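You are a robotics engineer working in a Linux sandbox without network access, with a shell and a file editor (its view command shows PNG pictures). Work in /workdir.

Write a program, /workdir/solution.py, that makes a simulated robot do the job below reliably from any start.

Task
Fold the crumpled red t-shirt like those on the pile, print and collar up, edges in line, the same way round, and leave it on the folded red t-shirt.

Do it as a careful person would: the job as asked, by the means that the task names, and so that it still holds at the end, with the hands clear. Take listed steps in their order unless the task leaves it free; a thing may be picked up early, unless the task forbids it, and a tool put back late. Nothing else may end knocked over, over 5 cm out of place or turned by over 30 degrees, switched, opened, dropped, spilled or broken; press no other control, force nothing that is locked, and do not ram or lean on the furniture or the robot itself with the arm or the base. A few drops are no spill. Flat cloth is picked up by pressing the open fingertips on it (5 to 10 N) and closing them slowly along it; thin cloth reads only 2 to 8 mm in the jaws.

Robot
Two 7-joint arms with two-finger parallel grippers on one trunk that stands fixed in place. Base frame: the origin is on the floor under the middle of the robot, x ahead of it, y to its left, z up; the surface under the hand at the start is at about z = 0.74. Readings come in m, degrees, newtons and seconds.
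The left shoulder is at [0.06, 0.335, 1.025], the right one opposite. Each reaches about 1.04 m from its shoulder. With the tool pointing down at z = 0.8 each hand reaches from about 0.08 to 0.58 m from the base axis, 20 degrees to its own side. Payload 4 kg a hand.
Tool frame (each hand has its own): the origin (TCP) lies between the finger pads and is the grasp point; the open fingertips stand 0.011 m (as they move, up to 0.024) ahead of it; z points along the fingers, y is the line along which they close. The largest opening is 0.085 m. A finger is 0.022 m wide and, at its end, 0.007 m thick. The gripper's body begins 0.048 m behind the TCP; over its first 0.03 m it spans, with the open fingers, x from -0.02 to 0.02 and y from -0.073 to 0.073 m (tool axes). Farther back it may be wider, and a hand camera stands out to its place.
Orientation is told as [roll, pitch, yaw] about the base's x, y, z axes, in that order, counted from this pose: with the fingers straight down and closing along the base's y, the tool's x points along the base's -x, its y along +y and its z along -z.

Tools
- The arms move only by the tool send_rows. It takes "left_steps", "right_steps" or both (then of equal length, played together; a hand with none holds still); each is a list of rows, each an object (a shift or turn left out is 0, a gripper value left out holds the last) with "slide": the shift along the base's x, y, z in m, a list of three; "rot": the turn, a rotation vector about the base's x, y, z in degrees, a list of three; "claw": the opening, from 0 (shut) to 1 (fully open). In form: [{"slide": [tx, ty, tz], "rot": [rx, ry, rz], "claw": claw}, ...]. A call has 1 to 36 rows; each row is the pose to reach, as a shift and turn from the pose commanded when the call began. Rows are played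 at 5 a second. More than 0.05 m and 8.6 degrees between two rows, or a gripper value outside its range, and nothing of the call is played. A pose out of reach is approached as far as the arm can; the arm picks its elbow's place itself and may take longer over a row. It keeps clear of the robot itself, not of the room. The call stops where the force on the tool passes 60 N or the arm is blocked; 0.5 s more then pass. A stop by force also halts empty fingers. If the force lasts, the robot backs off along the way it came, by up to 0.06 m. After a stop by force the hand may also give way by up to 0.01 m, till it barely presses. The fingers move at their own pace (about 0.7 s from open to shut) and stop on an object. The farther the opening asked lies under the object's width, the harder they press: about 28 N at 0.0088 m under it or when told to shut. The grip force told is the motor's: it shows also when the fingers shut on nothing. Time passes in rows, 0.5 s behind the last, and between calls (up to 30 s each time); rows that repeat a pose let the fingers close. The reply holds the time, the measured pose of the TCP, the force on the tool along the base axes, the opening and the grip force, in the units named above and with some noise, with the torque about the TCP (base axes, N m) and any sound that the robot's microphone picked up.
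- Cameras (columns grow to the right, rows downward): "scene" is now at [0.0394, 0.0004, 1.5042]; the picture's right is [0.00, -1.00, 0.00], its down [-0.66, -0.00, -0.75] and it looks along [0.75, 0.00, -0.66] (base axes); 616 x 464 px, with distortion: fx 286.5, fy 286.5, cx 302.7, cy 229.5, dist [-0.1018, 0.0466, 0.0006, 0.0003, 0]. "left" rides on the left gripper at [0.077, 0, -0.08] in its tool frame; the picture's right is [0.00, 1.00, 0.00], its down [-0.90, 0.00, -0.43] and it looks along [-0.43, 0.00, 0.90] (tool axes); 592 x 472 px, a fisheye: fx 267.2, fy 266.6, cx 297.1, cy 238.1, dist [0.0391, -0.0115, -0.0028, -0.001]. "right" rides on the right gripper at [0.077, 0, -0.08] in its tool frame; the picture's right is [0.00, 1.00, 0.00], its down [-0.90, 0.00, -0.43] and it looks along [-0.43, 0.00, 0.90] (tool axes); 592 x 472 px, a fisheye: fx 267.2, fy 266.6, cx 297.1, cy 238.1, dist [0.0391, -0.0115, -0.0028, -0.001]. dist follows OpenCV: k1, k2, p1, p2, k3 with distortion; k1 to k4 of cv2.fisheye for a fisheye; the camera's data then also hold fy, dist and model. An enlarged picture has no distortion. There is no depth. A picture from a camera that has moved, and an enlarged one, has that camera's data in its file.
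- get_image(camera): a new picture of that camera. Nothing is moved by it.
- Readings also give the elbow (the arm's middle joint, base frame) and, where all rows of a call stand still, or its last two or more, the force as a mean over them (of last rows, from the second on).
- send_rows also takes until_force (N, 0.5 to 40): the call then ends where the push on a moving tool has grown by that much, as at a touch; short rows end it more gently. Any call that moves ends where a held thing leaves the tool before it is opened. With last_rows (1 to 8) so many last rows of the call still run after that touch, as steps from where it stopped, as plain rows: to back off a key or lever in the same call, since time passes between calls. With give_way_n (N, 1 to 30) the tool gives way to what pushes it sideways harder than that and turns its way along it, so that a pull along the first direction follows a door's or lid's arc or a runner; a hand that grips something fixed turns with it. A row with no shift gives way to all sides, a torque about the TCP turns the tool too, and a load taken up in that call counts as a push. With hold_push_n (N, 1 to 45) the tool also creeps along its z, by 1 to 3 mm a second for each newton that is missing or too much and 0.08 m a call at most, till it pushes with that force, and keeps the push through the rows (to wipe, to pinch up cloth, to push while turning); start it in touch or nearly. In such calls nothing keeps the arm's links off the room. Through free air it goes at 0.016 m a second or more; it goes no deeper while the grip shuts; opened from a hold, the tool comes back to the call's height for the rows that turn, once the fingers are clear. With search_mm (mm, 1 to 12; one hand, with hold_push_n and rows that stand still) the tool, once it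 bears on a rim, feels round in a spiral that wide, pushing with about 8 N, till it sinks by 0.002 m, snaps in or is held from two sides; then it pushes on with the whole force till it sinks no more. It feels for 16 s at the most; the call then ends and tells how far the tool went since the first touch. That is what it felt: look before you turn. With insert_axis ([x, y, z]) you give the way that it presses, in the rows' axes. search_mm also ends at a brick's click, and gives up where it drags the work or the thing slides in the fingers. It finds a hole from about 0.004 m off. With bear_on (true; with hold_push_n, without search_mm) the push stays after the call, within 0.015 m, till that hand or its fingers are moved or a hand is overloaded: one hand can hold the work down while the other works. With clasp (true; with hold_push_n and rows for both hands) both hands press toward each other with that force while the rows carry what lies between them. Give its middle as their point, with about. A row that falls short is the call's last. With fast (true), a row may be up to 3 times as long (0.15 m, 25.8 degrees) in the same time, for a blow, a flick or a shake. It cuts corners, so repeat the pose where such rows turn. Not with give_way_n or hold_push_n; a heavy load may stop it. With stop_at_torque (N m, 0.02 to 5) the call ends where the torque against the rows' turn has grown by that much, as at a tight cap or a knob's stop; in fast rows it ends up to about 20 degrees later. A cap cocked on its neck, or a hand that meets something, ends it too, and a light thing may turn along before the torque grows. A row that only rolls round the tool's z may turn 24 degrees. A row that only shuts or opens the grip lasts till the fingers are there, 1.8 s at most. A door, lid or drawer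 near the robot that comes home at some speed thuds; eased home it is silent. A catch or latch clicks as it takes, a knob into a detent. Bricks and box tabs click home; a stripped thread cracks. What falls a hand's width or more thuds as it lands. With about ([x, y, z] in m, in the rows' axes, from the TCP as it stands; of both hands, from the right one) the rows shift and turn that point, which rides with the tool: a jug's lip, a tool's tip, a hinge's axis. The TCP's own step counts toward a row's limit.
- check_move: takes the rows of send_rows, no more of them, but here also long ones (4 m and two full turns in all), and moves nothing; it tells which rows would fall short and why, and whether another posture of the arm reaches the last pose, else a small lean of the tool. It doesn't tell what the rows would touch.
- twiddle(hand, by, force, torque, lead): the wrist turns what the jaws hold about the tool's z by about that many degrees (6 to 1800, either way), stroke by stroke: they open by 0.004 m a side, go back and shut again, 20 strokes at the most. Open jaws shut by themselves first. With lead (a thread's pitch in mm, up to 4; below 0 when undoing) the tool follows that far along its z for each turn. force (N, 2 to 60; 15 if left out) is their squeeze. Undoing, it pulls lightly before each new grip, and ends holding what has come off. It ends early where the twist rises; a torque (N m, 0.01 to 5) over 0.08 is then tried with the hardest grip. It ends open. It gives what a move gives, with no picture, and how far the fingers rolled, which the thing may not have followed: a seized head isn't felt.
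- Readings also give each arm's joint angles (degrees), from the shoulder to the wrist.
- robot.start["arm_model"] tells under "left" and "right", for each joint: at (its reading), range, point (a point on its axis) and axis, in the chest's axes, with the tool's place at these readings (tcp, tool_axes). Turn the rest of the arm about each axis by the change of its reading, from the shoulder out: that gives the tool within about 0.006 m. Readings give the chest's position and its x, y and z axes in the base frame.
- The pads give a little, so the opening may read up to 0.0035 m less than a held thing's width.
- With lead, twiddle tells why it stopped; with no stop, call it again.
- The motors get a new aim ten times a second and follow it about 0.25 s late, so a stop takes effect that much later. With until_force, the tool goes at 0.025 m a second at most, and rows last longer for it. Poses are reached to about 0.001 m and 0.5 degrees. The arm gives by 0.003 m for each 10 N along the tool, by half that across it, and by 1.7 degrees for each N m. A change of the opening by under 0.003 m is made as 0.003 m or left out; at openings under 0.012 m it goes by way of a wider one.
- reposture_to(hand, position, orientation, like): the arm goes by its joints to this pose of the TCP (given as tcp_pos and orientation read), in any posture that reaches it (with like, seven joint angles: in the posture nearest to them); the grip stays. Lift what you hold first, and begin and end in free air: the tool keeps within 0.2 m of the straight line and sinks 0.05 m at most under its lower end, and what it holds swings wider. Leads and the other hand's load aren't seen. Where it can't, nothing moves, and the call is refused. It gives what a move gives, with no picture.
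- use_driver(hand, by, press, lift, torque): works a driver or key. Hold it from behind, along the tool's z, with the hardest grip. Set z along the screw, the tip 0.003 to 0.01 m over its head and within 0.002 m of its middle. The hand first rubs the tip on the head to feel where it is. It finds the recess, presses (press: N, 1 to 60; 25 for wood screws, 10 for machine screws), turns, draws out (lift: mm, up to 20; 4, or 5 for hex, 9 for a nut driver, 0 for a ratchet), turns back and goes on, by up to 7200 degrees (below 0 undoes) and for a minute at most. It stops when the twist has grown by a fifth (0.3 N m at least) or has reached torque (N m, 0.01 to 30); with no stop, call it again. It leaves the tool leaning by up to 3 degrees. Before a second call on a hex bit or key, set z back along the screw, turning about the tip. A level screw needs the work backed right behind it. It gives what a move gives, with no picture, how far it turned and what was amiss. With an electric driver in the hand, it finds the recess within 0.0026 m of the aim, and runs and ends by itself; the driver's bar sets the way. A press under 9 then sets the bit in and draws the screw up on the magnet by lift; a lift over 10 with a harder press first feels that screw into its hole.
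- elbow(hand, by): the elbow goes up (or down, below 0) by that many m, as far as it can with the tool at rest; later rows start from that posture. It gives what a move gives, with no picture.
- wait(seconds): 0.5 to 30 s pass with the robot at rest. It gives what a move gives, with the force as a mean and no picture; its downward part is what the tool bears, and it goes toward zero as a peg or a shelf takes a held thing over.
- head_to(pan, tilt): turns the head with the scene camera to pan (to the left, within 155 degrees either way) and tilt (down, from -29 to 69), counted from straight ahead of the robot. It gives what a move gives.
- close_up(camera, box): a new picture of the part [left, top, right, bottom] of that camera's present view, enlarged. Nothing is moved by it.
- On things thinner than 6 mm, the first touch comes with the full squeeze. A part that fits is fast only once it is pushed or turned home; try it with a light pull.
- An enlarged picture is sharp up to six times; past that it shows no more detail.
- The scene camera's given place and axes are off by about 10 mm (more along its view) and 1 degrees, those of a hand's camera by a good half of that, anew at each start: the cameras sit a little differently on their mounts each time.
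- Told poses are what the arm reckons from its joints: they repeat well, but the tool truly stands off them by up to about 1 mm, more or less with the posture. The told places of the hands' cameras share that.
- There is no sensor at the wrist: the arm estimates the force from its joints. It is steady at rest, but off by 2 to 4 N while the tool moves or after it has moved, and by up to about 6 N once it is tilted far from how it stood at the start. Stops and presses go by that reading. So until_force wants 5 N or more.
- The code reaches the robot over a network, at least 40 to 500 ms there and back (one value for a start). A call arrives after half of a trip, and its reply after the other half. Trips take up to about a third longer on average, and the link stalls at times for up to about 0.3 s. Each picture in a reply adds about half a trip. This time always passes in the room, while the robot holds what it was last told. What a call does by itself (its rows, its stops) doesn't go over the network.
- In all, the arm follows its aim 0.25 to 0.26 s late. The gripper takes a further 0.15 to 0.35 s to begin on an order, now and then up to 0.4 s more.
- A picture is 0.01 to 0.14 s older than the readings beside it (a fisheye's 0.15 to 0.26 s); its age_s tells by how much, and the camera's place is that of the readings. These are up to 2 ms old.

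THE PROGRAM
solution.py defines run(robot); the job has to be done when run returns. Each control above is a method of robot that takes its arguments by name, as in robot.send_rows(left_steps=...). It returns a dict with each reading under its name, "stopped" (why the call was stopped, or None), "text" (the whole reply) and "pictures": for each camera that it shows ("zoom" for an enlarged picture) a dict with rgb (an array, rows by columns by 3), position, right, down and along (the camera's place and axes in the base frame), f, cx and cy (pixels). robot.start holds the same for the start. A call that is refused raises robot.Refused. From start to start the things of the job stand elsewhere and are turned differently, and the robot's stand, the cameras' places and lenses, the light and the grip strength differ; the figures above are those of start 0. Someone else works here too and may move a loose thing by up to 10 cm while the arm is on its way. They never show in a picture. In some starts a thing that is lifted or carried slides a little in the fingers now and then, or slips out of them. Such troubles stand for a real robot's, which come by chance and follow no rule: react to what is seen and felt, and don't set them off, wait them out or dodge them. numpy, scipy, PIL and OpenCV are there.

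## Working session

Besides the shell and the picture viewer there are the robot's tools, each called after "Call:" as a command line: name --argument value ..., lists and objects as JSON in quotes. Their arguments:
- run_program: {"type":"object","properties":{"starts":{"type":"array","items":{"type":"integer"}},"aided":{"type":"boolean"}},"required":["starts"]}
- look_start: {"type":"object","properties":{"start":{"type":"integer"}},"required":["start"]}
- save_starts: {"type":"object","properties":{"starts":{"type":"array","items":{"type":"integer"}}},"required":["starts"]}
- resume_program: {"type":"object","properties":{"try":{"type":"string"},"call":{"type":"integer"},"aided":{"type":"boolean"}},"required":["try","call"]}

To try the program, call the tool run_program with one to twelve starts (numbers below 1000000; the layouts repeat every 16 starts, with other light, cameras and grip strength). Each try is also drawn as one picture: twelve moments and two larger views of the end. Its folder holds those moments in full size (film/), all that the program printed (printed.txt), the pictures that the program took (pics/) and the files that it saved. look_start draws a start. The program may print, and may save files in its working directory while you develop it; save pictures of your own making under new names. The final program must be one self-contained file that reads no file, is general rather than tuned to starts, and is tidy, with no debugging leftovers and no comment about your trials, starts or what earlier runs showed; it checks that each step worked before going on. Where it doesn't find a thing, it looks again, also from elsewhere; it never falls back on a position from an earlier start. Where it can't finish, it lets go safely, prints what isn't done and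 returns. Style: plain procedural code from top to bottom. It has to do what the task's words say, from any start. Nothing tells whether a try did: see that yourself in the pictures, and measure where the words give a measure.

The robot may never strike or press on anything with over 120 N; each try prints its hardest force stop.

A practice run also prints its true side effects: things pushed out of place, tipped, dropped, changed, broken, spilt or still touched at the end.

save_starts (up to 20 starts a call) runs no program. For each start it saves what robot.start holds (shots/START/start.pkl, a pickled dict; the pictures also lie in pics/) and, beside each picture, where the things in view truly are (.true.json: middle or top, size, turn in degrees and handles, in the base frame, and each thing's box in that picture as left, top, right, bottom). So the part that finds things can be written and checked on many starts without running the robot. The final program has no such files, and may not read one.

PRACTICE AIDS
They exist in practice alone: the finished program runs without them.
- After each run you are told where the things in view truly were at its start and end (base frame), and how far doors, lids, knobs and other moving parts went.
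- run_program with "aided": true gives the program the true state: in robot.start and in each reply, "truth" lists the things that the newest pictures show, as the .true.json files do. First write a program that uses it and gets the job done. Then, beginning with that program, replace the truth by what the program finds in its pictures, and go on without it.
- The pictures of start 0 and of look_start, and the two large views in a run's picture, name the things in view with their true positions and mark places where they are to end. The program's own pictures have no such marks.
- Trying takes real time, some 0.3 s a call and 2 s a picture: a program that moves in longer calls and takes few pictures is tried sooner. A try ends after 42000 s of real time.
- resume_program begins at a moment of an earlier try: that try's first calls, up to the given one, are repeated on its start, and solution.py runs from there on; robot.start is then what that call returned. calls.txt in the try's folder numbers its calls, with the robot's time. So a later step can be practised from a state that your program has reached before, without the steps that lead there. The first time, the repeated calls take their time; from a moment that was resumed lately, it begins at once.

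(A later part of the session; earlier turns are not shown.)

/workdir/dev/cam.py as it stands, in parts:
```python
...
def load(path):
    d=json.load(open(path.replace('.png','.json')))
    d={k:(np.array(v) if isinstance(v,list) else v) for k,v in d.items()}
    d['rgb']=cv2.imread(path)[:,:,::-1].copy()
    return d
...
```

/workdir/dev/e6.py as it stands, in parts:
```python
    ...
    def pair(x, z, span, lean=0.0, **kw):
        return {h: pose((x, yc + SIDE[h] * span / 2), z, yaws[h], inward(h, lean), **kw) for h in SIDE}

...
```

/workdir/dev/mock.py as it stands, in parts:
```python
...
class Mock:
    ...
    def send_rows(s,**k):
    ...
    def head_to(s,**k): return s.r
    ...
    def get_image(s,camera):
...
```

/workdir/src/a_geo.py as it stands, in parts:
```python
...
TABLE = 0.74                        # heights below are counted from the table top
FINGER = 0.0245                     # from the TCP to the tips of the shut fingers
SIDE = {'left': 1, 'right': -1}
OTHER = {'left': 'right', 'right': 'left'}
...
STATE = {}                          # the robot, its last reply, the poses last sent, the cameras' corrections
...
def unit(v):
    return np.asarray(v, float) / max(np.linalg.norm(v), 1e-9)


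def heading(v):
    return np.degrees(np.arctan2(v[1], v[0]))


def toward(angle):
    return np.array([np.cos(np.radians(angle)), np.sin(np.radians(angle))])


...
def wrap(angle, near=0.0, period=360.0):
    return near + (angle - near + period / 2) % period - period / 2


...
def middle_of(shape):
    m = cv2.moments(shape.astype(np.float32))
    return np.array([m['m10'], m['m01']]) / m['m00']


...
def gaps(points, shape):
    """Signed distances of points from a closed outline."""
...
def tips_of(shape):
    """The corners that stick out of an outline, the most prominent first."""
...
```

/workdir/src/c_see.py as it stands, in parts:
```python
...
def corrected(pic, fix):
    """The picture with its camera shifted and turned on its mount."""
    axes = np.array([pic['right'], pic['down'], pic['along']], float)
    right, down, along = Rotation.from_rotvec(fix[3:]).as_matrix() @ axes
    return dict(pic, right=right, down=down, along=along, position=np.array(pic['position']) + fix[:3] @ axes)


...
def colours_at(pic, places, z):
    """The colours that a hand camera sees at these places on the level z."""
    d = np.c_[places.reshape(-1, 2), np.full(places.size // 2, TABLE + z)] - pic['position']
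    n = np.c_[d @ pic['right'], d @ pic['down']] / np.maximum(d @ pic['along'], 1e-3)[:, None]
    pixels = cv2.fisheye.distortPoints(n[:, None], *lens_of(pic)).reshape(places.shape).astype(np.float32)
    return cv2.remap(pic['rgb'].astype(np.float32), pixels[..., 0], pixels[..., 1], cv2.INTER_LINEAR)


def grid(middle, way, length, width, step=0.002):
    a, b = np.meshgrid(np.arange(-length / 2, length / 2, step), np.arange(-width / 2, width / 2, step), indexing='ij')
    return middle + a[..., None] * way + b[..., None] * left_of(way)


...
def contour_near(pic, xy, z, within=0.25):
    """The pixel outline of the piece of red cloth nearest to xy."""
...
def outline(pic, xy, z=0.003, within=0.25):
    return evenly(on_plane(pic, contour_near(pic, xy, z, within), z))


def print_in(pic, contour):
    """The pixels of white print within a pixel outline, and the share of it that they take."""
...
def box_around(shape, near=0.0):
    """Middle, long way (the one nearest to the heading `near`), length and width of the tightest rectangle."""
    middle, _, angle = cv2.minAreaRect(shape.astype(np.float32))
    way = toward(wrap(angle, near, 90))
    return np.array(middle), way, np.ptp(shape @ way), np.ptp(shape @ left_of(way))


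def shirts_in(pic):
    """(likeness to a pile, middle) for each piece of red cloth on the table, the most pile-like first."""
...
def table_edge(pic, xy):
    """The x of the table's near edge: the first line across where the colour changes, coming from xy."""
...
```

View /tmp/m.png

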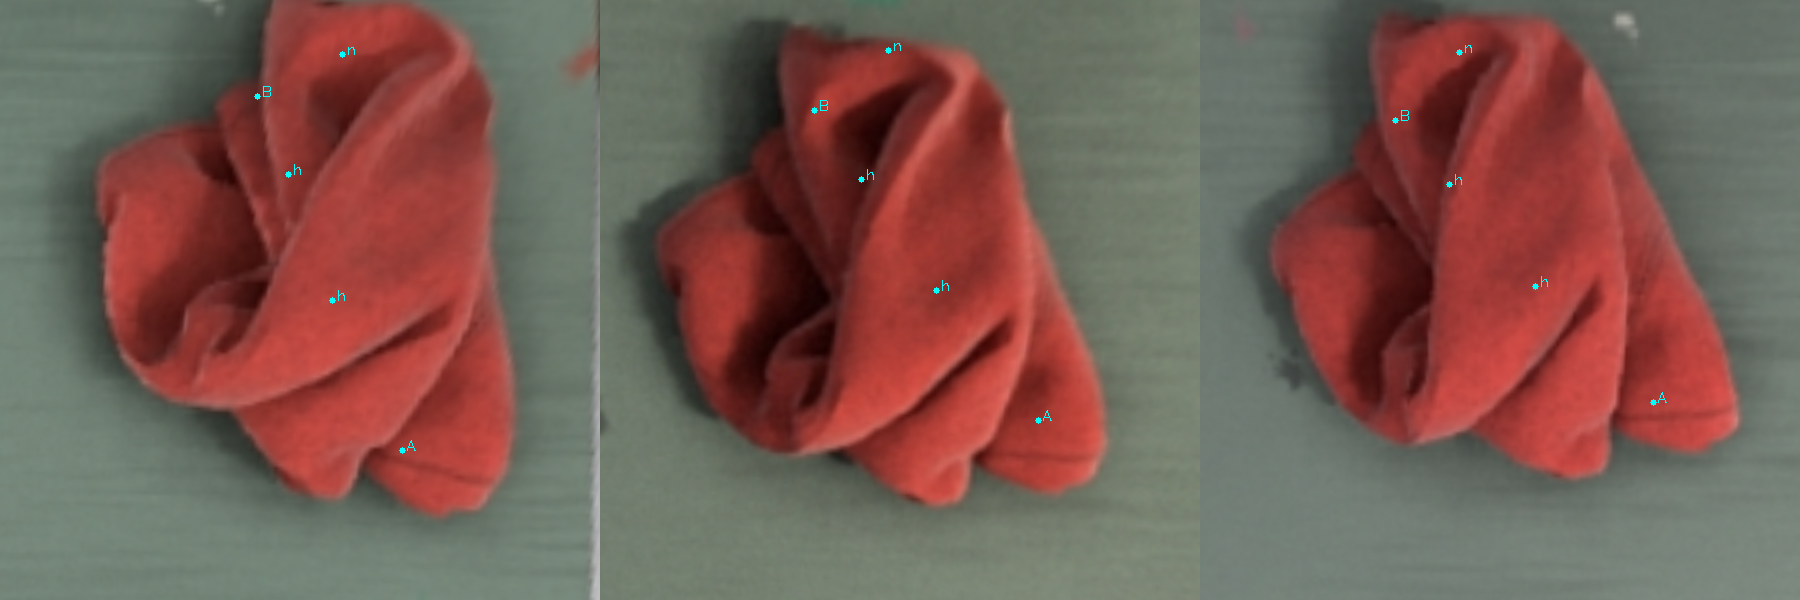

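```bash
cd /workdir/src && cat > b_arm.py <<'EOF'
# ---------------------------------------------------------------- arms

def pose(xy, z, yaw, lean=(0.0, 0.0), claw=np.nan):
    """Place and height of the fingertips, heading of the camera's side, lean of the fingers, opening."""
    return np.array([xy[0], xy[1], z, yaw, lean[0], lean[1], claw], float)


def shifted(p, dxy=(0, 0), dz=0.0, claw=np.nan, lean=None, yaw=None):
    return pose(p[:2] + dxy, p[2] + dz, p[3] if yaw is None else yaw, p[4:6] if lean is None else lean, claw)


def placed(p, xy, z, claw=np.nan, lean=None, yaw=None):
    return shifted(p, np.array(xy) - p[:2], z - p[2], claw, lean, yaw)


def inward(hand, amount):
    return np.array([0.0, -SIDE[hand] * amount])


def parked(hand):
    return pose((0.42, 0.44 * SIDE[hand]), 0.28, 0.0, claw=0.42)


def tool_axis(lean):
    a = np.radians(np.hypot(*lean))
    return np.r_[np.sin(a) * unit(lean), -np.cos(a)]


def tcp_of(p):
    return p[:3] + [0, 0, TABLE] - FINGER * tool_axis(p[4:6])


def rotation_of(p):
    return Rotation.from_rotvec([p[5], -p[4], 0], degrees=True) * Rotation.from_euler('z', p[3] + 180, degrees=True)


def measured(hand, near):
    """The pose that the last reply tells, with the heading taken nearest to `near`."""
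    R = Rotation.from_euler('xyz', STATE['reply'][hand + '_orientation'], degrees=True)
    z = R.apply([0, 0, -1])
    lean = unit(z[:2]) * np.degrees(np.arctan2(np.hypot(z[0], z[1]), -z[2]))
    upright = Rotation.from_rotvec([lean[1], -lean[0], 0], degrees=True).inv() * R
    tip = np.array(STATE['reply'][hand + '_tcp_pos']) + FINGER * z
    return pose(tip, tip[2] - TABLE, wrap(upright.as_euler('xyz', degrees=True)[2] - 180, near), lean)


def shoulder(hand):
    return np.array([0.06, 0.335 * SIDE[hand], 1.025 - TABLE])


def azimuth(hand, xy):
    return heading(np.array(xy[:2]) - shoulder(hand)[:2])


def reachable(hand, xyz, lean):
    """Whether the wrist is within the arm's span, and need not bend too far."""
    z = tool_axis(lean)
    arm = np.array(xyz[:3]) - 0.334 * z - shoulder(hand)
    d = np.linalg.norm(arm)
    if not 0.30 < d < 0.705:
        return False
    bend = np.arccos((d * d + 0.314 ** 2 - 0.421 ** 2) / (2 * d * 0.314))
    return np.degrees(np.arccos(z @ arm / d) - bend) < 100


def within_reach(hand, p):
    """The same pose, leaned no more than the arm needs."""
    out = toward(azimuth(hand, p))
    for a in sorted(range(-50, 81), key=abs):
        if reachable(hand, p, p[4:6] + out * a):
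            return np.r_[p[:4], p[4:6] + out * a, p[6]]
    return p


def play(paths, fast):
    """Send the poses as rows; tells whether all of them were played."""
    for first in range(0, max(len(p) for p in paths.values()), 36):
        args = {'fast': True} if fast else {}
        for hand, path in paths.items():
            begin, rows = STATE[hand], []
            for p in path[first:first + 36]:
                rows.append({'slide': (tcp_of(p) - tcp_of(begin)).tolist(),
                             'rot': (rotation_of(p) * rotation_of(begin).inv()).as_rotvec(degrees=True).tolist()})
                if not np.isnan(p[6]):
                    rows[-1]['claw'] = float(np.clip(p[6], 0, 1))
                STATE[hand] = shifted(p)
            args[hand + '_steps'] = rows
        reply = STATE['reply'] = STATE['robot'].send_rows(**args)
        short = bool(reply['stopped']) or 'out of reach' in reply['text']
        for hand in paths:
            p = measured(hand, STATE[hand][3])
            if short or np.linalg.norm(p[:3] - STATE[hand][:3]) > 0.015:
                STATE[hand] = p
        if short:
            return False
    return True


def move(ways, step=0.045, hold=0, fast=False):
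    """Take each hand through its list of poses, in step with the other one."""
    step, turn = (0.11, 21.0) if fast else (step, 8.0)
    at = {hand: STATE[hand] for hand in ways}
    paths = {hand: [] for hand in ways}
    for k in range(max(len(w) for w in ways.values())):
        goal = {hand: within_reach(hand, w[min(k, len(w) - 1)]) for hand, w in ways.items()}
        change = [p - at[hand] for hand, p in goal.items()]
        n = max(1, int(np.ceil(max(max(np.linalg.norm(d[:3]) / step, np.linalg.norm(d[3:6]) / turn) for d in change))))
        for hand, p in goal.items():
            paths[hand] += [np.r_[at[hand][:6] + (p - at[hand])[:6] * i / n, p[6]] for i in range(1, n + 1)]
        at = goal
    return play({hand: path + path[-1:] * hold for hand, path in paths.items()}, fast)


def both(*pairs):
    return {hand: [pair[hand] for pair in pairs] for hand in SIDE}


def picture(camera):
    STATE['reply'] = STATE['robot'].get_image(camera=camera)
    return corrected(STATE['reply']['pictures'][camera], STATE['fix'].get(camera, np.zeros(6)))


def view(hand, xy, z=0.28, yaw=0.0):
    """A picture from a hand whose camera stands over xy; the other hand makes room."""
    p = pose(xy - toward(yaw) * 0.05, z, yaw, claw=1.0)
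    move({hand: [p], OTHER[hand]: [parked(OTHER[hand])]}, fast=True, hold=1)
    return picture(hand)


EOF
cat > z_dev.py <<'EOF'

# ================================================================ development only
import time as _time, inspect as _inspect
_T0 = _time.time()


def log(*a):
    with open('log.txt', 'a') as f:
        print(*[np.round(x, 3).tolist() if isinstance(x, (np.ndarray, np.floating, float)) else x for x in a], file=f)


def truth(name='red t-shirt'):
    for t in STATE['reply'].get('truth') or []:
        if t['name'] == name:
            return t


def _who():
    return '<'.join(f.function for f in _inspect.stack(0)[2:7] if f.function not in ('move', '<module>', '<listcomp>', 'run'))[:40]


_play, _picture, _need = play, picture, need


def play(paths, fast):
    ok = _play(paths, fast)
    r = STATE['reply']
    s = '[%s] t=%.1f real=%.0f %s' % (_who(), r['t'], _time.time() - _T0, (r.get('stopped') or '')[:90])
    for h in paths:
        m = measured(h, STATE[h][3])
        s += ' | %s %s Fz=%s w=%.4f' % (h[0], ' '.join(['%.3f' % v for v in m[:3]] + ['%.0f' % v for v in m[3:6]]), r[h + '_ft_force'][2], r[h + '_gripper_width'])
    for line in r['text'].split('\n'):
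        if line and not line.startswith(('t:', 'left_', 'right_', 'chest', 'head pan', 'right joints allow', 'left joints allow', 'stopped in')):
            s += '\n     ! ' + line[:300]
    log(s)
    return ok


def picture(camera):
    p = _picture(camera)
    t = truth()
    log('   pic', _who(), camera, 't=%.1f' % STATE['reply']['t'], *(['own', t.get('own_corners'), 'neck', t.get('neck'), 'open', t.get('lies_open'), 'top', t.get('top_z')] if t else []))
    return p


def need(condition, complaint):
    if not condition:
        log('TROUBLE', _who(), complaint)
    _need(condition, complaint)
EOF
cat > x_survey.py <<'EOF'
def run(robot):
    STATE.update(robot=robot, reply=robot.start, fix={})
    for hand in SIDE:
        STATE[hand] = measured(hand, azimuth(hand, robot.start[hand + '_tcp_pos']) - robot.start[hand + '_joint angles'][6] * SIDE[hand])
    move({h: [parked(h)] for h in SIDE}, fast=True)
    STATE['reply'] = robot.head_to(pan=0.0, tilt=48.0)
    found = shirts_in(picture('scene'))
    log(found)
    pile, heap = found[0][1], found[1][1]
    for d, yaw in (((0.03, 0), 0), ((0.03, -0.1), 0), ((0.03, 0.1), 0), ((0, 0), -80)):
        view('left', pile + d, 0.28, yaw)
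    for d in ((0.02, 0), (0.13, 0), (-0.04, 0.12), (-0.04, -0.12)):
        view('right', heap + d)
EOF
cat > mk.sh <<'EOF'
#!/bin/bash
cd /workdir/src
cat a_geo.py b_arm.py c_see.py "$@" > /workdir/solution.py
python3 -c "import ast;ast.parse(open('/workdir/solution.py').read())" && echo built
EOF
chmod +x mk.sh; ./mk.sh x_survey.py z_dev.py; grep -o '"left_joint angles[^]]*]' -r ../shots/*/start.pkl | head -1; python3 - <<'EOF'
import pickle
for s in range(0,32,3):
    st=pickle.load(open(f'/workdir/shots/{s}/start.pkl','rb')); print(s,st['left_tcp_pos'],st['left_orientation'],st['left_joint angles'][6],st['right_tcp_pos'],st['right_orientation'],st['right_joint angles'][6])
print({k:v['range'] for k,v in enumerate(st['arm_model']['left']['joints'])} if 'joints' in st['arm_model']['left'] else st['arm_model']['left'].keys())
EOF
```

```text
built
0 [0.4221, 0.183, 1.1011] [0.0, 0.0, 0.0] 153.4 [0.424, -0.1779, 1.0874] [0.1, 0.0, 0.0] 141.2
3 [0.4172, 0.1931, 1.1185] [0.0, 0.0, 0.0] 150.3 [0.4175, -0.1928, 1.0943] [0.1, -0.1, 0.0] 142.6
6 [0.4089, 0.2096, 1.0876] [0.0, 0.1, -0.1] 142.6 [0.4065, -0.2152, 1.0862] [0.1, 0.0, 0.0] 151.0
9 [0.4254, 0.1739, 1.1336] [0.0, -0.1, -0.1] 152.2 [0.468, -0.2762, 1.0915] [0.0, 0.0, 0.0] 139.8
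12 [0.4675, 0.2771, 1.0266] [0.0, 0.0, 0.1] 159.1 [0.4382, -0.1412, 1.0782] [0.1, 0.0, -0.1] 141.5
15 [0.43, 0.3331, 1.1002] [0.0, -0.1, 0.1] -151.6 [0.4519, -0.0847, 1.0405] [0.0, 0.0, 0.0] 141.2
18 [0.4375, 0.1411, 1.1236] [0.0, 0.0, 0.0] 146.2 [0.4862, -0.2434, 1.0333] [0.0, -0.1, 0.0] 144.0
21 [0.455, 0.4314, 1.1043] [0.0, 0.0, -0.1] -159.2 [0.3741, -0.0388, 1.0712] [0.0, 0.0, 0.0] 135.6
24 [0.5068, 0.1966, 1.0398] [0.0, 0.0, 0.1] 145.0 [0.4127, -0.204, 1.1124] [0.1, 0.0, -0.1] 139.4
27 [0.4642, 0.4418, 1.0825] [0.1, 0.1, 0.0] -143.9 [0.3763, -0.0019, 1.0298] [0.0, 0.0, 0.0] 133.9
30 [0.498, 0.2193, 1.0587] [0.1, 0.0, -0.1] 152.5 [0.4294, -0.163, 1.0612] [0.0, 0.0, 0.1] 142.6
dict_keys(['at', 'range', 'point', 'axis', 'slides', 'tcp', 'tool_axes'])
```

Call:
run_program --starts '[16,17,19,20,21,22,24,25,27,28,30,31]' --aided true

```text
start 16: the program crashed; ended at 4 s after 3 calls; force stops 0; side effects: none; picture: runs/015_start16/film.png
truly, at the start (base frame, m): red pile top [0.666, 0.37, 0.794], turned -90.0 degrees; red t-shirt middle [0.628, -0.26, 0.766], its own corners (two of the hem, then the upper outer ends) [[0.62, -0.277, 0.741], [0.679, -0.247, 0.741], [0.717, -0.228, 0.745], [0.55, -0.321, 0.741]], the middle of its top edge [0.742, -0.267, 0.741], 24% lying open; folded red t-shirt middle [0.661, 0.366, 0.783], turned -89.0 degrees; folded red t-shirt middle [0.671, 0.37, 0.762], turned -91.0 degrees; shirt board middle [0.666, 0.37, 0.746], turned -90.0 degrees
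truly, at the end (base frame, m): red pile top [0.666, 0.37, 0.794], turned -90.0 degrees; red t-shirt middle [0.628, -0.26, 0.766], its own corners (two of the hem, then the upper outer ends) [[0.62, -0.277, 0.741], [0.679, -0.247, 0.741], [0.717, -0.228, 0.745], [0.55, -0.321, 0.741]], the middle of its top edge [0.742, -0.267, 0.741], 24% lying open; folded red t-shirt middle [0.661, 0.366, 0.783], turned -89.0 degrees; folded red t-shirt middle [0.671, 0.37, 0.762], turned -91.0 degrees; shirt board middle [0.666, 0.37, 0.746], turned -90.0 degrees
Traceback (most recent call last):
  File "solution.py", line 383, in run
    found = shirts_in(picture('scene'))
                      ~~~~~~~^^^^^^^^^
  File "solution.py", line 431, in picture
    log('   pic', _who(), camera, 't=%.1f' % STATE['reply']['t'], *(['own', t.get('own_corners'), 'neck', t.get('neck'), 'open', t.get('lies_open'), 'top', t.get('top_z')] if t else []))
                                             ~~~~~~~~~~~~~~^^^^^
KeyError: 't'

start 17: the program crashed; ended at 5 s after 3 calls; force stops 0; side effects: none; picture: runs/015_start17/film.png
truly, at the start (base frame, m): red pile top [0.516, 0.32, 0.794], turned -90.0 degrees; red t-shirt middle [0.579, -0.314, 0.766], its own corners (two of the hem, then the upper outer ends) [[0.578, -0.333, 0.741], [0.622, -0.283, 0.741], [0.65, -0.25, 0.745], [0.53, -0.399, 0.741]], the middle of its top edge [0.688, -0.278, 0.741], 24% lying open; folded red t-shirt middle [0.511, 0.316, 0.783], turned -89.0 degrees; folded red t-shirt middle [0.521, 0.32, 0.762], turned -91.0 degrees; shirt board middle [0.516, 0.32, 0.746], turned -90.0 degrees
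truly, at the end (base frame, m): red pile top [0.516, 0.32, 0.794], turned -90.0 degrees; red t-shirt middle [0.579, -0.314, 0.766], its own corners (two of the hem, then the upper outer ends) [[0.578, -0.333, 0.741], [0.622, -0.283, 0.741], [0.65, -0.25, 0.745], [0.53, -0.399, 0.741]], the middle of its top edge [0.688, -0.278, 0.741], 24% lying open; folded red t-shirt middle [0.511, 0.316, 0.783], turned -89.0 degrees; folded red t-shirt middle [0.521, 0.32, 0.762], turned -91.0 degrees; shirt board middle [0.516, 0.32, 0.746], turned -90.0 degrees
Traceback (most recent call last):
  File "solution.py", line 383, in run
    found = shirts_in(picture('scene'))
                      ~~~~~~~^^^^^^^^^
  File "solution.py", line 431, in picture
    log('   pic', _who(), camera, 't=%.1f' % STATE['reply']['t'], *(['own', t.get('own_corners'), 'neck', t.get('neck'), 'open', t.get('lies_open'), 'top', t.get('top_z')] if t else []))
                                             ~~~~~~~~~~~~~~^^^^^
KeyError: 't'

start 19: the program crashed; ended at 5 s after 3 calls; force stops 0; side effects: none; picture: runs/015_start19/film.png
truly, at the start (base frame, m): red pile top [0.516, 0.32, 0.794], turned -90.0 degrees; red t-shirt middle [0.516, -0.38, 0.766], its own corners (two of the hem, then the upper outer ends) [[0.506, -0.396, 0.741], [0.569, -0.373, 0.741], [0.609, -0.359, 0.745], [0.432, -0.431, 0.741]], the middle of its top edge [0.629, -0.401, 0.741], 24% lying open; folded red t-shirt middle [0.511, 0.316, 0.783], turned -89.0 degrees; folded red t-shirt middle [0.521, 0.32, 0.762], turned -91.0 degrees; shirt board middle [0.516, 0.32, 0.746], turned -90.0 degrees
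truly, at the end (base frame, m): red pile top [0.516, 0.32, 0.794], turned -90.0 degrees; red t-shirt middle [0.516, -0.38, 0.766], its own corners (two of the hem, then the upper outer ends) [[0.506, -0.396, 0.741], [0.569, -0.373, 0.741], [0.609, -0.359, 0.745], [0.432, -0.431, 0.741]], the middle of its top edge [0.629, -0.401, 0.741], 24% lying open; folded red t-shirt middle [0.511, 0.316, 0.783], turned -89.0 degrees; folded red t-shirt middle [0.521, 0.32, 0.762], turned -91.0 degrees; shirt board middle [0.516, 0.32, 0.746], turned -90.0 degrees
Traceback (most recent call last):
  File "solution.py", line 383, in run
    found = shirts_in(picture('scene'))
                      ~~~~~~~^^^^^^^^^
  File "solution.py", line 431, in picture
    log('   pic', _who(), camera, 't=%.1f' % STATE['reply']['t'], *(['own', t.get('own_corners'), 'neck', t.get('neck'), 'open', t.get('lies_open'), 'top', t.get('top_z')] if t else []))
                                             ~~~~~~~~~~~~~~^^^^^
KeyError: 't'

start 20: the program crashed; ended at 6 s after 3 calls; force stops 0; side effects: none; picture: runs/015_start20/film.png
truly, at the start (base frame, m): red pile top [0.565, 0.364, 0.794], turned -92.0 degrees; red t-shirt middle [0.601, -0.26, 0.766], its own corners (two of the hem, then the upper outer ends) [[0.597, -0.279, 0.741], [0.649, -0.237, 0.741], [0.682, -0.21, 0.745], [0.538, -0.336, 0.741]], the middle of its top edge [0.715, -0.244, 0.741], 24% lying open; folded red t-shirt middle [0.56, 0.36, 0.783], turned -90.0 degrees; folded red t-shirt middle [0.57, 0.362, 0.762], turned -93.0 degrees; shirt board middle [0.565, 0.364, 0.746], turned -92.0 degrees
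truly, at the end (base frame, m): red pile top [0.565, 0.364, 0.794], turned -92.0 degrees; red t-shirt middle [0.601, -0.26, 0.766], its own corners (two of the hem, then the upper outer ends) [[0.597, -0.279, 0.741], [0.649, -0.237, 0.741], [0.682, -0.21, 0.745], [0.538, -0.336, 0.741]], the middle of its top edge [0.715, -0.244, 0.741], 24% lying open; folded red t-shirt middle [0.56, 0.36, 0.783], turned -90.0 degrees; folded red t-shirt middle [0.57, 0.362, 0.762], turned -93.0 degrees; shirt board middle [0.565, 0.364, 0.746], turned -92.0 degrees
Traceback (most recent call last):
  File "solution.py", line 383, in run
    found = shirts_in(picture('scene'))
                      ~~~~~~~^^^^^^^^^
  File "solution.py", line 431, in picture
    log('   pic', _who(), camera, 't=%.1f' % STATE['reply']['t'], *(['own', t.get('own_corners'), 'neck', t.get('neck'), 'open', t.get('lies_open'), 'top', t.get('top_z')] if t else []))
                                             ~~~~~~~~~~~~~~^^^^^
KeyError: 't'

start 21: the program crashed; ended at 5 s after 3 calls; force stops 0; side effects: none; picture: runs/015_start21/film.png
truly, at the start (base frame, m): red pile top [0.516, 0.52, 0.794], turned -90.0 degrees; red t-shirt middle [0.533, -0.163, 0.766], its own corners (two of the hem, then the upper outer ends) [[0.531, -0.182, 0.741], [0.578, -0.135, 0.741], [0.608, -0.104, 0.745], [0.479, -0.246, 0.741]], the middle of its top edge [0.644, -0.134, 0.741], 24% lying open; folded red t-shirt middle [0.511, 0.515, 0.783], turned -89.0 degrees; folded red t-shirt middle [0.521, 0.519, 0.762], turned -91.0 degrees; shirt board middle [0.516, 0.52, 0.746], turned -90.0 degrees
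truly, at the end (base frame, m): red pile top [0.516, 0.52, 0.794], turned -90.0 degrees; red t-shirt middle [0.533, -0.163, 0.766], its own corners (two of the hem, then the upper outer ends) [[0.531, -0.182, 0.741], [0.578, -0.135, 0.741], [0.608, -0.104, 0.745], [0.479, -0.246, 0.741]], the middle of its top edge [0.644, -0.134, 0.741], 24% lying open; folded red t-shirt middle [0.511, 0.515, 0.783], turned -89.0 degrees; folded red t-shirt middle [0.521, 0.519, 0.762], turned -91.0 degrees; shirt board middle [0.516, 0.52, 0.746], turned -90.0 degrees
Traceback (most recent call last):
  File "solution.py", line 383, in run
    found = shirts_in(picture('scene'))
                      ~~~~~~~^^^^^^^^^
  File "solution.py", line 431, in picture
    log('   pic', _who(), camera, 't=%.1f' % STATE['reply']['t'], *(['own', t.get('own_corners'), 'neck', t.get('neck'), 'open', t.get('lies_open'), 'top', t.get('top_z')] if t else []))
                                             ~~~~~~~~~~~~~~^^^^^
KeyError: 't'

start 22: the program crashed; ended at 5 s after 3 calls; force stops 0; side effects: none; picture: runs/015_start22/film.png
truly, at the start (base frame, m): red pile top [0.516, 0.32, 0.794], turned -90.0 degrees; red t-shirt middle [0.56, -0.315, 0.766], its own corners (two of the hem, then the upper outer ends) [[0.547, -0.33, 0.741], [0.613, -0.317, 0.741], [0.654, -0.308, 0.745], [0.468, -0.353, 0.741]], the middle of its top edge [0.668, -0.353, 0.741], 24% lying open; folded red t-shirt middle [0.511, 0.316, 0.783], turned -89.0 degrees; folded red t-shirt middle [0.521, 0.32, 0.762], turned -91.0 degrees; shirt board middle [0.516, 0.32, 0.746], turned -90.0 degrees
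truly, at the end (base frame, m): red pile top [0.516, 0.32, 0.794], turned -90.0 degrees; red t-shirt middle [0.56, -0.315, 0.766], its own corners (two of the hem, then the upper outer ends) [[0.547, -0.33, 0.741], [0.613, -0.317, 0.741], [0.654, -0.308, 0.745], [0.468, -0.353, 0.741]], the middle of its top edge [0.668, -0.353, 0.741], 24% lying open; folded red t-shirt middle [0.511, 0.316, 0.783], turned -89.0 degrees; folded red t-shirt middle [0.521, 0.32, 0.762], turned -91.0 degrees; shirt board middle [0.516, 0.32, 0.746], turned -90.0 degrees
Traceback (most recent call last):
  File "solution.py", line 383, in run
    found = shirts_in(picture('scene'))
                      ~~~~~~~^^^^^^^^^
  File "solution.py", line 431, in picture
    log('   pic', _who(), camera, 't=%.1f' % STATE['reply']['t'], *(['own', t.get('own_corners'), 'neck', t.get('neck'), 'open', t.get('lies_open'), 'top', t.get('top_z')] if t else []))
                                             ~~~~~~~~~~~~~~^^^^^
KeyError: 't'

start 24: the program crashed; ended at 4 s after 3 calls; force stops 0; side effects: none; picture: runs/015_start24/film.png
truly, at the start (base frame, m): red pile top [0.615, 0.34, 0.794], turned -98.0 degrees; red t-shirt middle [0.588, -0.369, 0.766], its own corners (two of the hem, then the upper outer ends) [[0.582, -0.387, 0.741], [0.639, -0.352, 0.741], [0.674, -0.33, 0.745], [0.516, -0.437, 0.741]], the middle of its top edge [0.703, -0.367, 0.741], 24% lying open; folded red t-shirt middle [0.609, 0.337, 0.783], turned -97.0 degrees; folded red t-shirt middle [0.619, 0.333, 0.762], turned -99.0 degrees; shirt board middle [0.615, 0.34, 0.746], turned -98.0 degrees
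truly, at the end (base frame, m): red pile top [0.615, 0.34, 0.794], turned -98.0 degrees; red t-shirt middle [0.588, -0.369, 0.766], its own corners (two of the hem, then the upper outer ends) [[0.582, -0.387, 0.741], [0.639, -0.352, 0.741], [0.674, -0.33, 0.745], [0.516, -0.437, 0.741]], the middle of its top edge [0.703, -0.367, 0.741], 24% lying open; folded red t-shirt middle [0.609, 0.337, 0.783], turned -97.0 degrees; folded red t-shirt middle [0.619, 0.333, 0.762], turned -99.0 degrees; shirt board middle [0.615, 0.34, 0.746], turned -98.0 degrees
Traceback (most recent call last):
  File "solution.py", line 383, in run
    found = shirts_in(picture('scene'))
                      ~~~~~~~^^^^^^^^^
  File "solution.py", line 431, in picture
    log('   pic', _who(), camera, 't=%.1f' % STATE['reply']['t'], *(['own', t.get('own_corners'), 'neck', t.get('neck'), 'open', t.get('lies_open'), 'top', t.get('top_z')] if t else []))
                                             ~~~~~~~~~~~~~~^^^^^
KeyError: 't'

start 25: the program crashed; ended at 5 s after 3 calls; force stops 0; side effects: none; picture: runs/015_start25/film.png
truly, at the start (base frame, m): red pile top [0.516, 0.288, 0.794], turned -93.0 degrees; red t-shirt middle [0.527, -0.272, 0.766], its own corners (two of the hem, then the upper outer ends) [[0.524, -0.29, 0.741], [0.575, -0.247, 0.741], [0.607, -0.22, 0.745], [0.466, -0.349, 0.741]], the middle of its top edge [0.641, -0.252, 0.741], 24% lying open; folded red t-shirt middle [0.51, 0.284, 0.783], turned -92.0 degrees; folded red t-shirt middle [0.52, 0.285, 0.762], turned -95.0 degrees; shirt board middle [0.516, 0.288, 0.746], turned -93.0 degrees
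truly, at the end (base frame, m): red pile top [0.516, 0.288, 0.794], turned -93.0 degrees; red t-shirt middle [0.527, -0.272, 0.766], its own corners (two of the hem, then the upper outer ends) [[0.524, -0.29, 0.741], [0.575, -0.247, 0.741], [0.607, -0.22, 0.745], [0.466, -0.349, 0.741]], the middle of its top edge [0.641, -0.252, 0.741], 24% lying open; folded red t-shirt middle [0.51, 0.284, 0.783], turned -92.0 degrees; folded red t-shirt middle [0.52, 0.285, 0.762], turned -95.0 degrees; shirt board middle [0.516, 0.288, 0.746], turned -93.0 degrees
Traceback (most recent call last):
  File "solution.py", line 383, in run
    found = shirts_in(picture('scene'))
                      ~~~~~~~^^^^^^^^^
  File "solution.py", line 431, in picture
    log('   pic', _who(), camera, 't=%.1f' % STATE['reply']['t'], *(['own', t.get('own_corners'), 'neck', t.get('neck'), 'open', t.get('lies_open'), 'top', t.get('top_z')] if t else []))
                                             ~~~~~~~~~~~~~~^^^^^
KeyError: 't'

start 27: the program crashed; ended at 5 s after 3 calls; force stops 0; side effects: none; picture: runs/015_start27/film.png
truly, at the start (base frame, m): red pile top [0.516, 0.52, 0.794], turned -90.0 degrees; red t-shirt middle [0.573, -0.181, 0.766], its own corners (two of the hem, then the upper outer ends) [[0.565, -0.198, 0.741], [0.626, -0.169, 0.741], [0.663, -0.15, 0.745], [0.494, -0.24, 0.741]], the middle of its top edge [0.688, -0.191, 0.741], 24% lying open; folded red t-shirt middle [0.511, 0.516, 0.783], turned -89.0 degrees; folded red t-shirt middle [0.521, 0.52, 0.762], turned -91.0 degrees; shirt board middle [0.516, 0.52, 0.746], turned -90.0 degrees
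truly, at the end (base frame, m): red pile top [0.516, 0.52, 0.794], turned -90.0 degrees; red t-shirt middle [0.573, -0.181, 0.766], its own corners (two of the hem, then the upper outer ends) [[0.565, -0.198, 0.741], [0.626, -0.169, 0.741], [0.663, -0.15, 0.745], [0.494, -0.24, 0.741]], the middle of its top edge [0.688, -0.191, 0.741], 24% lying open; folded red t-shirt middle [0.511, 0.516, 0.783], turned -89.0 degrees; folded red t-shirt middle [0.521, 0.52, 0.762], turned -91.0 degrees; shirt board middle [0.516, 0.52, 0.746], turned -90.0 degrees
Traceback (most recent call last):
  File "solution.py", line 383, in run
    found = shirts_in(picture('scene'))
                      ~~~~~~~^^^^^^^^^
  File "solution.py", line 431, in picture
    log('   pic', _who(), camera, 't=%.1f' % STATE['reply']['t'], *(['own', t.get('own_corners'), 'neck', t.get('neck'), 'open', t.get('lies_open'), 'top', t.get('top_z')] if t else []))
                                             ~~~~~~~~~~~~~~^^^^^
KeyError: 't'

start 28: the program crashed; ended at 6 s after 3 calls; force stops 0; side effects: none; picture: runs/015_start28/film.png
truly, at the start (base frame, m): red pile top [0.466, 0.37, 0.794], turned -90.0 degrees; red t-shirt middle [0.49, -0.259, 0.766], its own corners (two of the hem, then the upper outer ends) [[0.485, -0.277, 0.741], [0.54, -0.24, 0.741], [0.575, -0.216, 0.745], [0.42, -0.328, 0.741]], the middle of its top edge [0.605, -0.253, 0.741], 24% lying open; folded red t-shirt middle [0.461, 0.365, 0.783], turned -89.0 degrees; folded red t-shirt middle [0.471, 0.37, 0.762], turned -91.0 degrees; shirt board middle [0.466, 0.37, 0.746], turned -90.0 degrees
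truly, at the end (base frame, m): red pile top [0.466, 0.37, 0.794], turned -90.0 degrees; red t-shirt middle [0.49, -0.259, 0.766], its own corners (two of the hem, then the upper outer ends) [[0.485, -0.277, 0.741], [0.54, -0.24, 0.741], [0.575, -0.216, 0.745], [0.42, -0.328, 0.741]], the middle of its top edge [0.605, -0.253, 0.741], 24% lying open; folded red t-shirt middle [0.461, 0.365, 0.783], turned -89.0 degrees; folded red t-shirt middle [0.471, 0.37, 0.762], turned -91.0 degrees; shirt board middle [0.466, 0.37, 0.746], turned -90.0 degrees
Traceback (most recent call last):
  File "solution.py", line 383, in run
    found = shirts_in(picture('scene'))
                      ~~~~~~~^^^^^^^^^
  File "solution.py", line 431, in picture
    log('   pic', _who(), camera, 't=%.1f' % STATE['reply']['t'], *(['own', t.get('own_corners'), 'neck', t.get('neck'), 'open', t.get('lies_open'), 'top', t.get('top_z')] if t else []))
                                             ~~~~~~~~~~~~~~^^^^^
KeyError: 't'

start 30: the program crashed; ended at 4 s after 3 calls; force stops 0; side effects: none; picture: runs/015_start30/film.png
truly, at the start (base frame, m): red pile top [0.516, 0.292, 0.794], turned -95.0 degrees; red t-shirt middle [0.548, -0.3, 0.766], its own corners (two of the hem, then the upper outer ends) [[0.544, -0.318, 0.741], [0.596, -0.277, 0.741], [0.629, -0.251, 0.745], [0.484, -0.375, 0.741]], the middle of its top edge [0.662, -0.285, 0.741], 24% lying open; folded red t-shirt middle [0.51, 0.288, 0.783], turned -94.0 degrees; folded red t-shirt middle [0.52, 0.287, 0.762], turned -97.0 degrees; shirt board middle [0.516, 0.292, 0.746], turned -95.0 degrees
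truly, at the end (base frame, m): red pile top [0.516, 0.292, 0.794], turned -95.0 degrees; red t-shirt middle [0.548, -0.3, 0.766], its own corners (two of the hem, then the upper outer ends) [[0.544, -0.318, 0.741], [0.596, -0.277, 0.741], [0.629, -0.251, 0.745], [0.484, -0.375, 0.741]], the middle of its top edge [0.662, -0.285, 0.741], 24% lying open; folded red t-shirt middle [0.51, 0.288, 0.783], turned -94.0 degrees; folded red t-shirt middle [0.52, 0.287, 0.762], turned -97.0 degrees; shirt board middle [0.516, 0.292, 0.746], turned -95.0 degrees
Traceback (most recent call last):
  File "solution.py", line 383, in run
    found = shirts_in(picture('scene'))
                      ~~~~~~~^^^^^^^^^
  File "solution.py", line 431, in picture
    log('   pic', _who(), camera, 't=%.1f' % STATE['reply']['t'], *(['own', t.get('own_corners'), 'neck', t.get('neck'), 'open', t.get('lies_open'), 'top', t.get('top_z')] if t else []))
                                             ~~~~~~~~~~~~~~^^^^^
KeyError: 't'

start 31: the program crashed; ended at 5 s after 3 calls; force stops 0; side effects: none; picture: runs/015_start31/film.png
truly, at the start (base frame, m): red pile top [0.516, 0.42, 0.794], turned -90.0 degrees; red t-shirt middle [0.502, -0.209, 0.766], its own corners (two of the hem, then the upper outer ends) [[0.493, -0.225, 0.741], [0.555, -0.2, 0.741], [0.594, -0.183, 0.745], [0.42, -0.264, 0.741]], the middle of its top edge [0.616, -0.224, 0.741], 24% lying open; folded red t-shirt middle [0.511, 0.416, 0.783], turned -89.0 degrees; folded red t-shirt middle [0.521, 0.42, 0.762], turned -91.0 degrees; shirt board middle [0.516, 0.42, 0.746], turned -90.0 degrees
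truly, at the end (base frame, m): red pile top [0.516, 0.42, 0.794], turned -90.0 degrees; red t-shirt middle [0.502, -0.209, 0.766], its own corners (two of the hem, then the upper outer ends) [[0.493, -0.225, 0.741], [0.555, -0.2, 0.741], [0.594, -0.183, 0.745], [0.42, -0.264, 0.741]], the middle of its top edge [0.616, -0.224, 0.741], 24% lying open; folded red t-shirt middle [0.511, 0.416, 0.783], turned -89.0 degrees; folded red t-shirt middle [0.521, 0.42, 0.762], turned -91.0 degrees; shirt board middle [0.516, 0.42, 0.746], turned -90.0 degrees
Traceback (most recent call last):
  File "solution.py", line 383, in run
    found = shirts_in(picture('scene'))
                      ~~~~~~~^^^^^^^^^
  File "solution.py", line 431, in picture
    log('   pic', _who(), camera, 't=%.1f' % STATE['reply']['t'], *(['own', t.get('own_corners'), 'neck', t.get('neck'), 'open', t.get('lies_open'), 'top', t.get('top_z')] if t else []))
                                             ~~~~~~~~~~~~~~^^^^^
KeyError: 't'
```

```bash
cd /workdir/src && python3 - <<'EOF'
s=open('b_arm.py').read()
s=s.replace("""    STATE['reply'] = STATE['robot'].get_image(camera=camera)
    return corrected(STATE['reply']['pictures'][camera], STATE['fix'].get(camera, np.zeros(6)))
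""","""    return corrected(STATE['robot'].get_image(camera=camera)['pictures'][camera], STATE['fix'].get(camera, np.zeros(6)))
""")
open('b_arm.py','w').write(s)
s=open('z_dev.py').read()
s=s.replace("STATE['reply'].get('truth') or []","STATE.get('truth') or []")
s+='''

class _Spy:
    def __init__(self, robot):
        self._r = robot

    def __getattr__(self, name):
        f = getattr(self._r, name)
        if name not in ('get_image', 'close_up'):
            return f

        def g(**k):
            r = f(**k)
            STATE['truth'] = r.get('truth')
            return r
        return g


_run = run


def run(robot):
    import traceback
    try:
        _run(_Spy(robot))
    except Exception as e:
        log(traceback.format_exc())
        print('CRASH', repr(e)[:100])
'''
open('z_dev.py','w').write(s)
EOF
./mk.sh x_survey.py z_dev.py
```

```text
built
```

Call:
run_program --starts '[16,21,22]' --aided true

```text
start 16: the program ran to its end; ended at 18 s after 19 calls; force stops 0; side effects: none; picture: runs/016_start16/film.png
truly, at the start (base frame, m): red pile top [0.666, 0.37, 0.794], turned -90.0 degrees; red t-shirt middle [0.628, -0.26, 0.766], its own corners (two of the hem, then the upper outer ends) [[0.62, -0.277, 0.741], [0.679, -0.247, 0.741], [0.717, -0.228, 0.745], [0.55, -0.321, 0.741]], the middle of its top edge [0.742, -0.267, 0.741], 24% lying open; folded red t-shirt middle [0.661, 0.366, 0.783], turned -89.0 degrees; folded red t-shirt middle [0.671, 0.37, 0.762], turned -91.0 degrees; shirt board middle [0.666, 0.37, 0.746], turned -90.0 degrees
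truly, at the end (base frame, m): red pile top [0.666, 0.37, 0.794], turned -90.0 degrees; red t-shirt middle [0.628, -0.26, 0.766], its own corners (two of the hem, then the upper outer ends) [[0.62, -0.277, 0.741], [0.679, -0.247, 0.741], [0.717, -0.228, 0.745], [0.55, -0.321, 0.741]], the middle of its top edge [0.742, -0.267, 0.741], 24% lying open; folded red t-shirt middle [0.661, 0.366, 0.783], turned -89.0 degrees; folded red t-shirt middle [0.671, 0.37, 0.762], turned -91.0 degrees; shirt board middle [0.666, 0.37, 0.746], turned -90.0 degrees

start 21: the program ran to its end; ended at 21 s after 19 calls; force stops 0; side effects: none; picture: runs/016_start21/film.png
truly, at the start (base frame, m): red pile top [0.516, 0.52, 0.794], turned -90.0 degrees; red t-shirt middle [0.533, -0.163, 0.766], its own corners (two of the hem, then the upper outer ends) [[0.531, -0.182, 0.741], [0.578, -0.135, 0.741], [0.608, -0.104, 0.745], [0.479, -0.246, 0.741]], the middle of its top edge [0.644, -0.134, 0.741], 24% lying open; folded red t-shirt middle [0.511, 0.515, 0.783], turned -89.0 degrees; folded red t-shirt middle [0.521, 0.519, 0.762], turned -91.0 degrees; shirt board middle [0.516, 0.52, 0.746], turned -90.0 degrees
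truly, at the end (base frame, m): red pile top [0.516, 0.52, 0.794], turned -90.0 degrees; red t-shirt middle [0.533, -0.163, 0.766], its own corners (two of the hem, then the upper outer ends) [[0.531, -0.182, 0.741], [0.578, -0.135, 0.741], [0.608, -0.104, 0.745], [0.479, -0.246, 0.741]], the middle of its top edge [0.644, -0.134, 0.741], 24% lying open; folded red t-shirt middle [0.511, 0.515, 0.783], turned -89.0 degrees; folded red t-shirt middle [0.521, 0.519, 0.762], turned -91.0 degrees; shirt board middle [0.516, 0.52, 0.746], turned -90.0 degrees

start 22: the program ran to its end; ended at 21 s after 19 calls; force stops 0; side effects: none; picture: runs/016_start22/film.png
truly, at the start (base frame, m): red pile top [0.516, 0.32, 0.794], turned -90.0 degrees; red t-shirt middle [0.56, -0.315, 0.766], its own corners (two of the hem, then the upper outer ends) [[0.547, -0.33, 0.741], [0.613, -0.317, 0.741], [0.654, -0.308, 0.745], [0.468, -0.353, 0.741]], the middle of its top edge [0.668, -0.353, 0.741], 24% lying open; folded red t-shirt middle [0.511, 0.316, 0.783], turned -89.0 degrees; folded red t-shirt middle [0.521, 0.32, 0.762], turned -91.0 degrees; shirt board middle [0.516, 0.32, 0.746], turned -90.0 degrees
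truly, at the end (base frame, m): red pile top [0.516, 0.32, 0.794], turned -90.0 degrees; red t-shirt middle [0.56, -0.315, 0.766], its own corners (two of the hem, then the upper outer ends) [[0.547, -0.33, 0.741], [0.613, -0.317, 0.741], [0.654, -0.308, 0.745], [0.468, -0.353, 0.741]], the middle of its top edge [0.668, -0.353, 0.741], 24% lying open; folded red t-shirt middle [0.511, 0.316, 0.783], turned -89.0 degrees; folded red t-shirt middle [0.521, 0.32, 0.762], turned -91.0 degrees; shirt board middle [0.516, 0.32, 0.746], turned -90.0 degrees
```

```bash
cd /workdir/dev; cat > lib.py <<'EOF'
import glob, json, sys
for _f in ('a_geo','b_arm','c_see'): exec(open(f'/workdir/src/{_f}.py').read())
def load(path):
    d=json.load(open(path.replace('.png','.json')))
    d={k:(np.array(v) if isinstance(v,list) else v) for k,v in d.items()}
    d['rgb']=cv2.imread(path)[:,:,::-1].copy(); d['name']=path.split('/')[-3][9:]+':'+path.split('/')[-1][:5]
    return d
def pics(run,s,cam):
    fs=sorted(glob.glob(f'/workdir/runs/{run}_start{s}/pics/*_{cam}.png'))
    return [load(f) for f in fs if not f.split('/')[-1].startswith('000')]
class Top:
    def __init__(s,pic,c,size,W,z,gain=1.3):
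        s.c=np.array(c,float); s.r=size/W; s.W=W
        s.im=np.clip(colours_at(pic,grid(s.c,toward(180),size,size,s.r),z)*gain,0,255).astype(np.uint8)[:W,:W,::-1].copy()
        cv2.putText(s.im,pic['name'],(2,12),0,0.42,(0,255,255),1)
    def px(s,p):
        q=(s.c-np.array(p)[...,:2])/s.r+s.W/2; return q[...,::-1].round().astype(np.int32)
    def line(s,p,col=(0,255,255),closed=True): cv2.polylines(s.im,[s.px(p)],closed,col,1)
    def dot(s,p,col=(255,255,0),r=3): cv2.circle(s.im,tuple(int(v) for v in s.px(p)),r,col,1)
def sheet(ts,cols):
    ims=[t.im if hasattr(t,'im') else t for t in ts]
    while len(ims)%cols: ims.append(ims[0]*0)
    cv2.imwrite('/tmp/m.png',np.vstack([np.hstack(ims[i:i+cols]) for i in range(0,len(ims),cols)]))
def things(s): return json.load(open(f'/workdir/shots/{s%16}/pics/000_scene.true.json'))['things']
EOF
cat > /tmp/t3.py <<'EOF'
exec(open('/workdir/dev/lib.py').read())
ts=[]
for s in (16,21,22):
    T=things(s); c=np.array(T[1]['centre'][:2])
    R=pics('016',s,'right'); L=pics('016',s,'left')
    shapes=[outline(p,c,0.004) for p in R]
    t=Top(R[0],c,0.36,400,0.004)
    for sh,col in zip(shapes,((255,255,255),(0,255,255),(255,255,0),(0,255,0))): t.line(sh,col)
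    ts.append(t)
    sh=shapes[0]; m=middle_of(sh)
    for tip,d in tips_of(sh):
        t.dot(tip)
        print(s,int(heading(tip-m)),np.linalg.norm(tip-m).round(3),[gaps(tip[None],o).round(3)[0] for o in shapes[1:]])
    print('edge',[round(table_edge(p,c+[0.03,0.15])-T[0]['top'][0]+0.25,3) for p in R],[round(table_edge(p,np.array(T[0]['top'][:2])+[0,0.0])-T[0]['top'][0]+0.25,3) for p in L])
    c=np.array(T[0]['top'][:2])
    t=Top(L[0],c,0.36,400,0.054)
    for p,col in zip(L,((255,255,255),(0,255,255),(255,255,0),(0,255,0))):
        sh=outline(p,c,0.048); t.line(sh,col); b=box_around(sh); print('  box',(b[0]-c).round(4),heading(b[1]).round(1),np.round(b[2:],3),print_in(p,contour_near(p,c,0.05))[1].round(3))
    ts.append(t)
    ts.append(cv2.resize(L[0]['rgb'][:,:,::-1],(400,400)))
sheet(ts[0::3]+ts[1::3]+ts[2::3],3)
EOF
python3 /tmp/t3.py | sed 's/np.float64//g'; cat ../runs/016_start16/log.txt | cut -c1-200 | grep -v pic
```

```text
16 9 0.137 [(-0.002), (0.0), (0.001)]
16 -140 0.138 [(0.002), (-0.001), (0.003)]
16 -170 0.113 [(-0.001), (0.002), (0.005)]
16 74 0.11 [(-0.0), (0.003), (-0.004)]
16 136 0.106 [(-0.003), (0.008), (0.0)]
edge [(0.003), (0.007), (0.003), (0.005)] [(-0.002), (-0.002), (-0.002), (0.006)]
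  box [-0.0069  0.0023] 1.8 [0.217 0.178] 0.0
  box [-0.0076  0.0033] 0.4 [0.215 0.181] 0.0
  box [-0.0065  0.0041] 1.1 [0.216 0.179] 0.166
  box [-0.0029 -0.0007] 1.7 [0.214 0.178] 0.181
21 29 0.138 [(-0.001), (-0.002), (0.005)]
21 -122 0.138 [(0.001), (0.001), (0.002)]
21 -153 0.113 [(-0.002), (0.003), (0.003)]
21 89 0.11 [(0.0), (-0.0), (-0.003)]
21 158 0.105 [(-0.005), (0.007), (0.004)]
edge [(0.005), (0.009), (0.007), (0.003)] [(-0.002), (0.002), (-0.002), (0.004)]
  box [-0.0027  0.0034] 0.2 [0.221 0.182] 0.0
  box [-0.002   0.0047] -0.6 [0.22  0.182] 0.0
  box [-0.0045  0.0042] 0.3 [0.221 0.185] 0.194
  box [-0.0007 -0.0036] 1.3 [0.219 0.181] 0.204
22 -5 0.132 [(-0.005), (0.009), (0.006)]
22 -156 0.133 [(0.002), (-0.001), (-0.001)]
22 171 0.109 [(0.0), (0.0), (0.0)]
22 53 0.106 [(-0.003), (-0.0), (0.005)]
22 127 0.101 [(-0.003), (0.004), (-0.001)]
edge [(-0.002), (-0.0), (-0.002), (-0.004)] [(-0.004), (-0.004), (-0.004), (0.002)]
  box [-0.0042  0.0003] 1.5 [0.215 0.18 ] 0.0
  box [-0.0084  0.0005] 1.5 [0.219 0.18 ] 0.0
  box [-0.0018  0.0011] 2.9 [0.216 0.183] 0.0
  box [-0.0021  0.0015] 2.1 [0.217 0.179] 0.185
[_run_code] t=3.1 real=2  | l 0.420 0.440 0.280 0 0 -0 Fz=0.8 w=0.0359 | r 0.420 -0.440 0.279 -0 0 0 Fz=-0.9 w=0.0359
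[(np.float64(1.0990574792039483), array([0.63528064, 0.34853079])), (np.float64(0.7073640602910513), array([ 0.598368  , -0.26902862]))]
[view] t=6.2 real=5  | l 0.615 0.348 0.279 -0 0 0 Fz=1.4 w=0.0851 | r 0.420 -0.440 0.279 0 0 0 Fz=0.5 w=0.0359
[view] t=7.4 real=7  | l 0.615 0.248 0.280 0 -0 0 Fz=0.1 w=0.0851 | r 0.420 -0.440 0.280 0 0 0 Fz=1.5 w=0.0359
[view] t=8.8 real=9  | l 0.615 0.449 0.280 0 0 -0 Fz=0.7 w=0.0851 | r 0.420 -0.440 0.280 0 0 0 Fz=-0.3 w=0.0359
[view] t=10.6 real=10  | l 0.627 0.398 0.280 -80 0 -0 Fz=-1.2 w=0.0851 | r 0.420 -0.440 0.280 0 0 0 Fz=0.2 w=0.0359
[view] t=12.5 real=13  | r 0.568 -0.269 0.279 -0 0 0 Fz=0.2 w=0.0851 | l 0.420 0.440 0.280 -0 0 -0 Fz=0.7 w=0.0359
[view] t=14.1 real=15  | r 0.678 -0.269 0.280 -0 -0 0 Fz=-0.3 w=0.0851 | l 0.420 0.440 0.279 -0 0 -0 Fz=0.9 w=0.0359
[view] t=15.9 real=16  | r 0.508 -0.149 0.280 -0 0 0 Fz=0.3 w=0.0851 | l 0.420 0.440 0.279 -0 0 0 Fz=-1.4 w=0.0359
[view] t=18.1 real=19  | r 0.509 -0.388 0.280 -0 0 0 Fz=0.1 w=0.0851 | l 0.420 0.440 0.280 -0 0 0 Fz=1.7 w=0.0359
```

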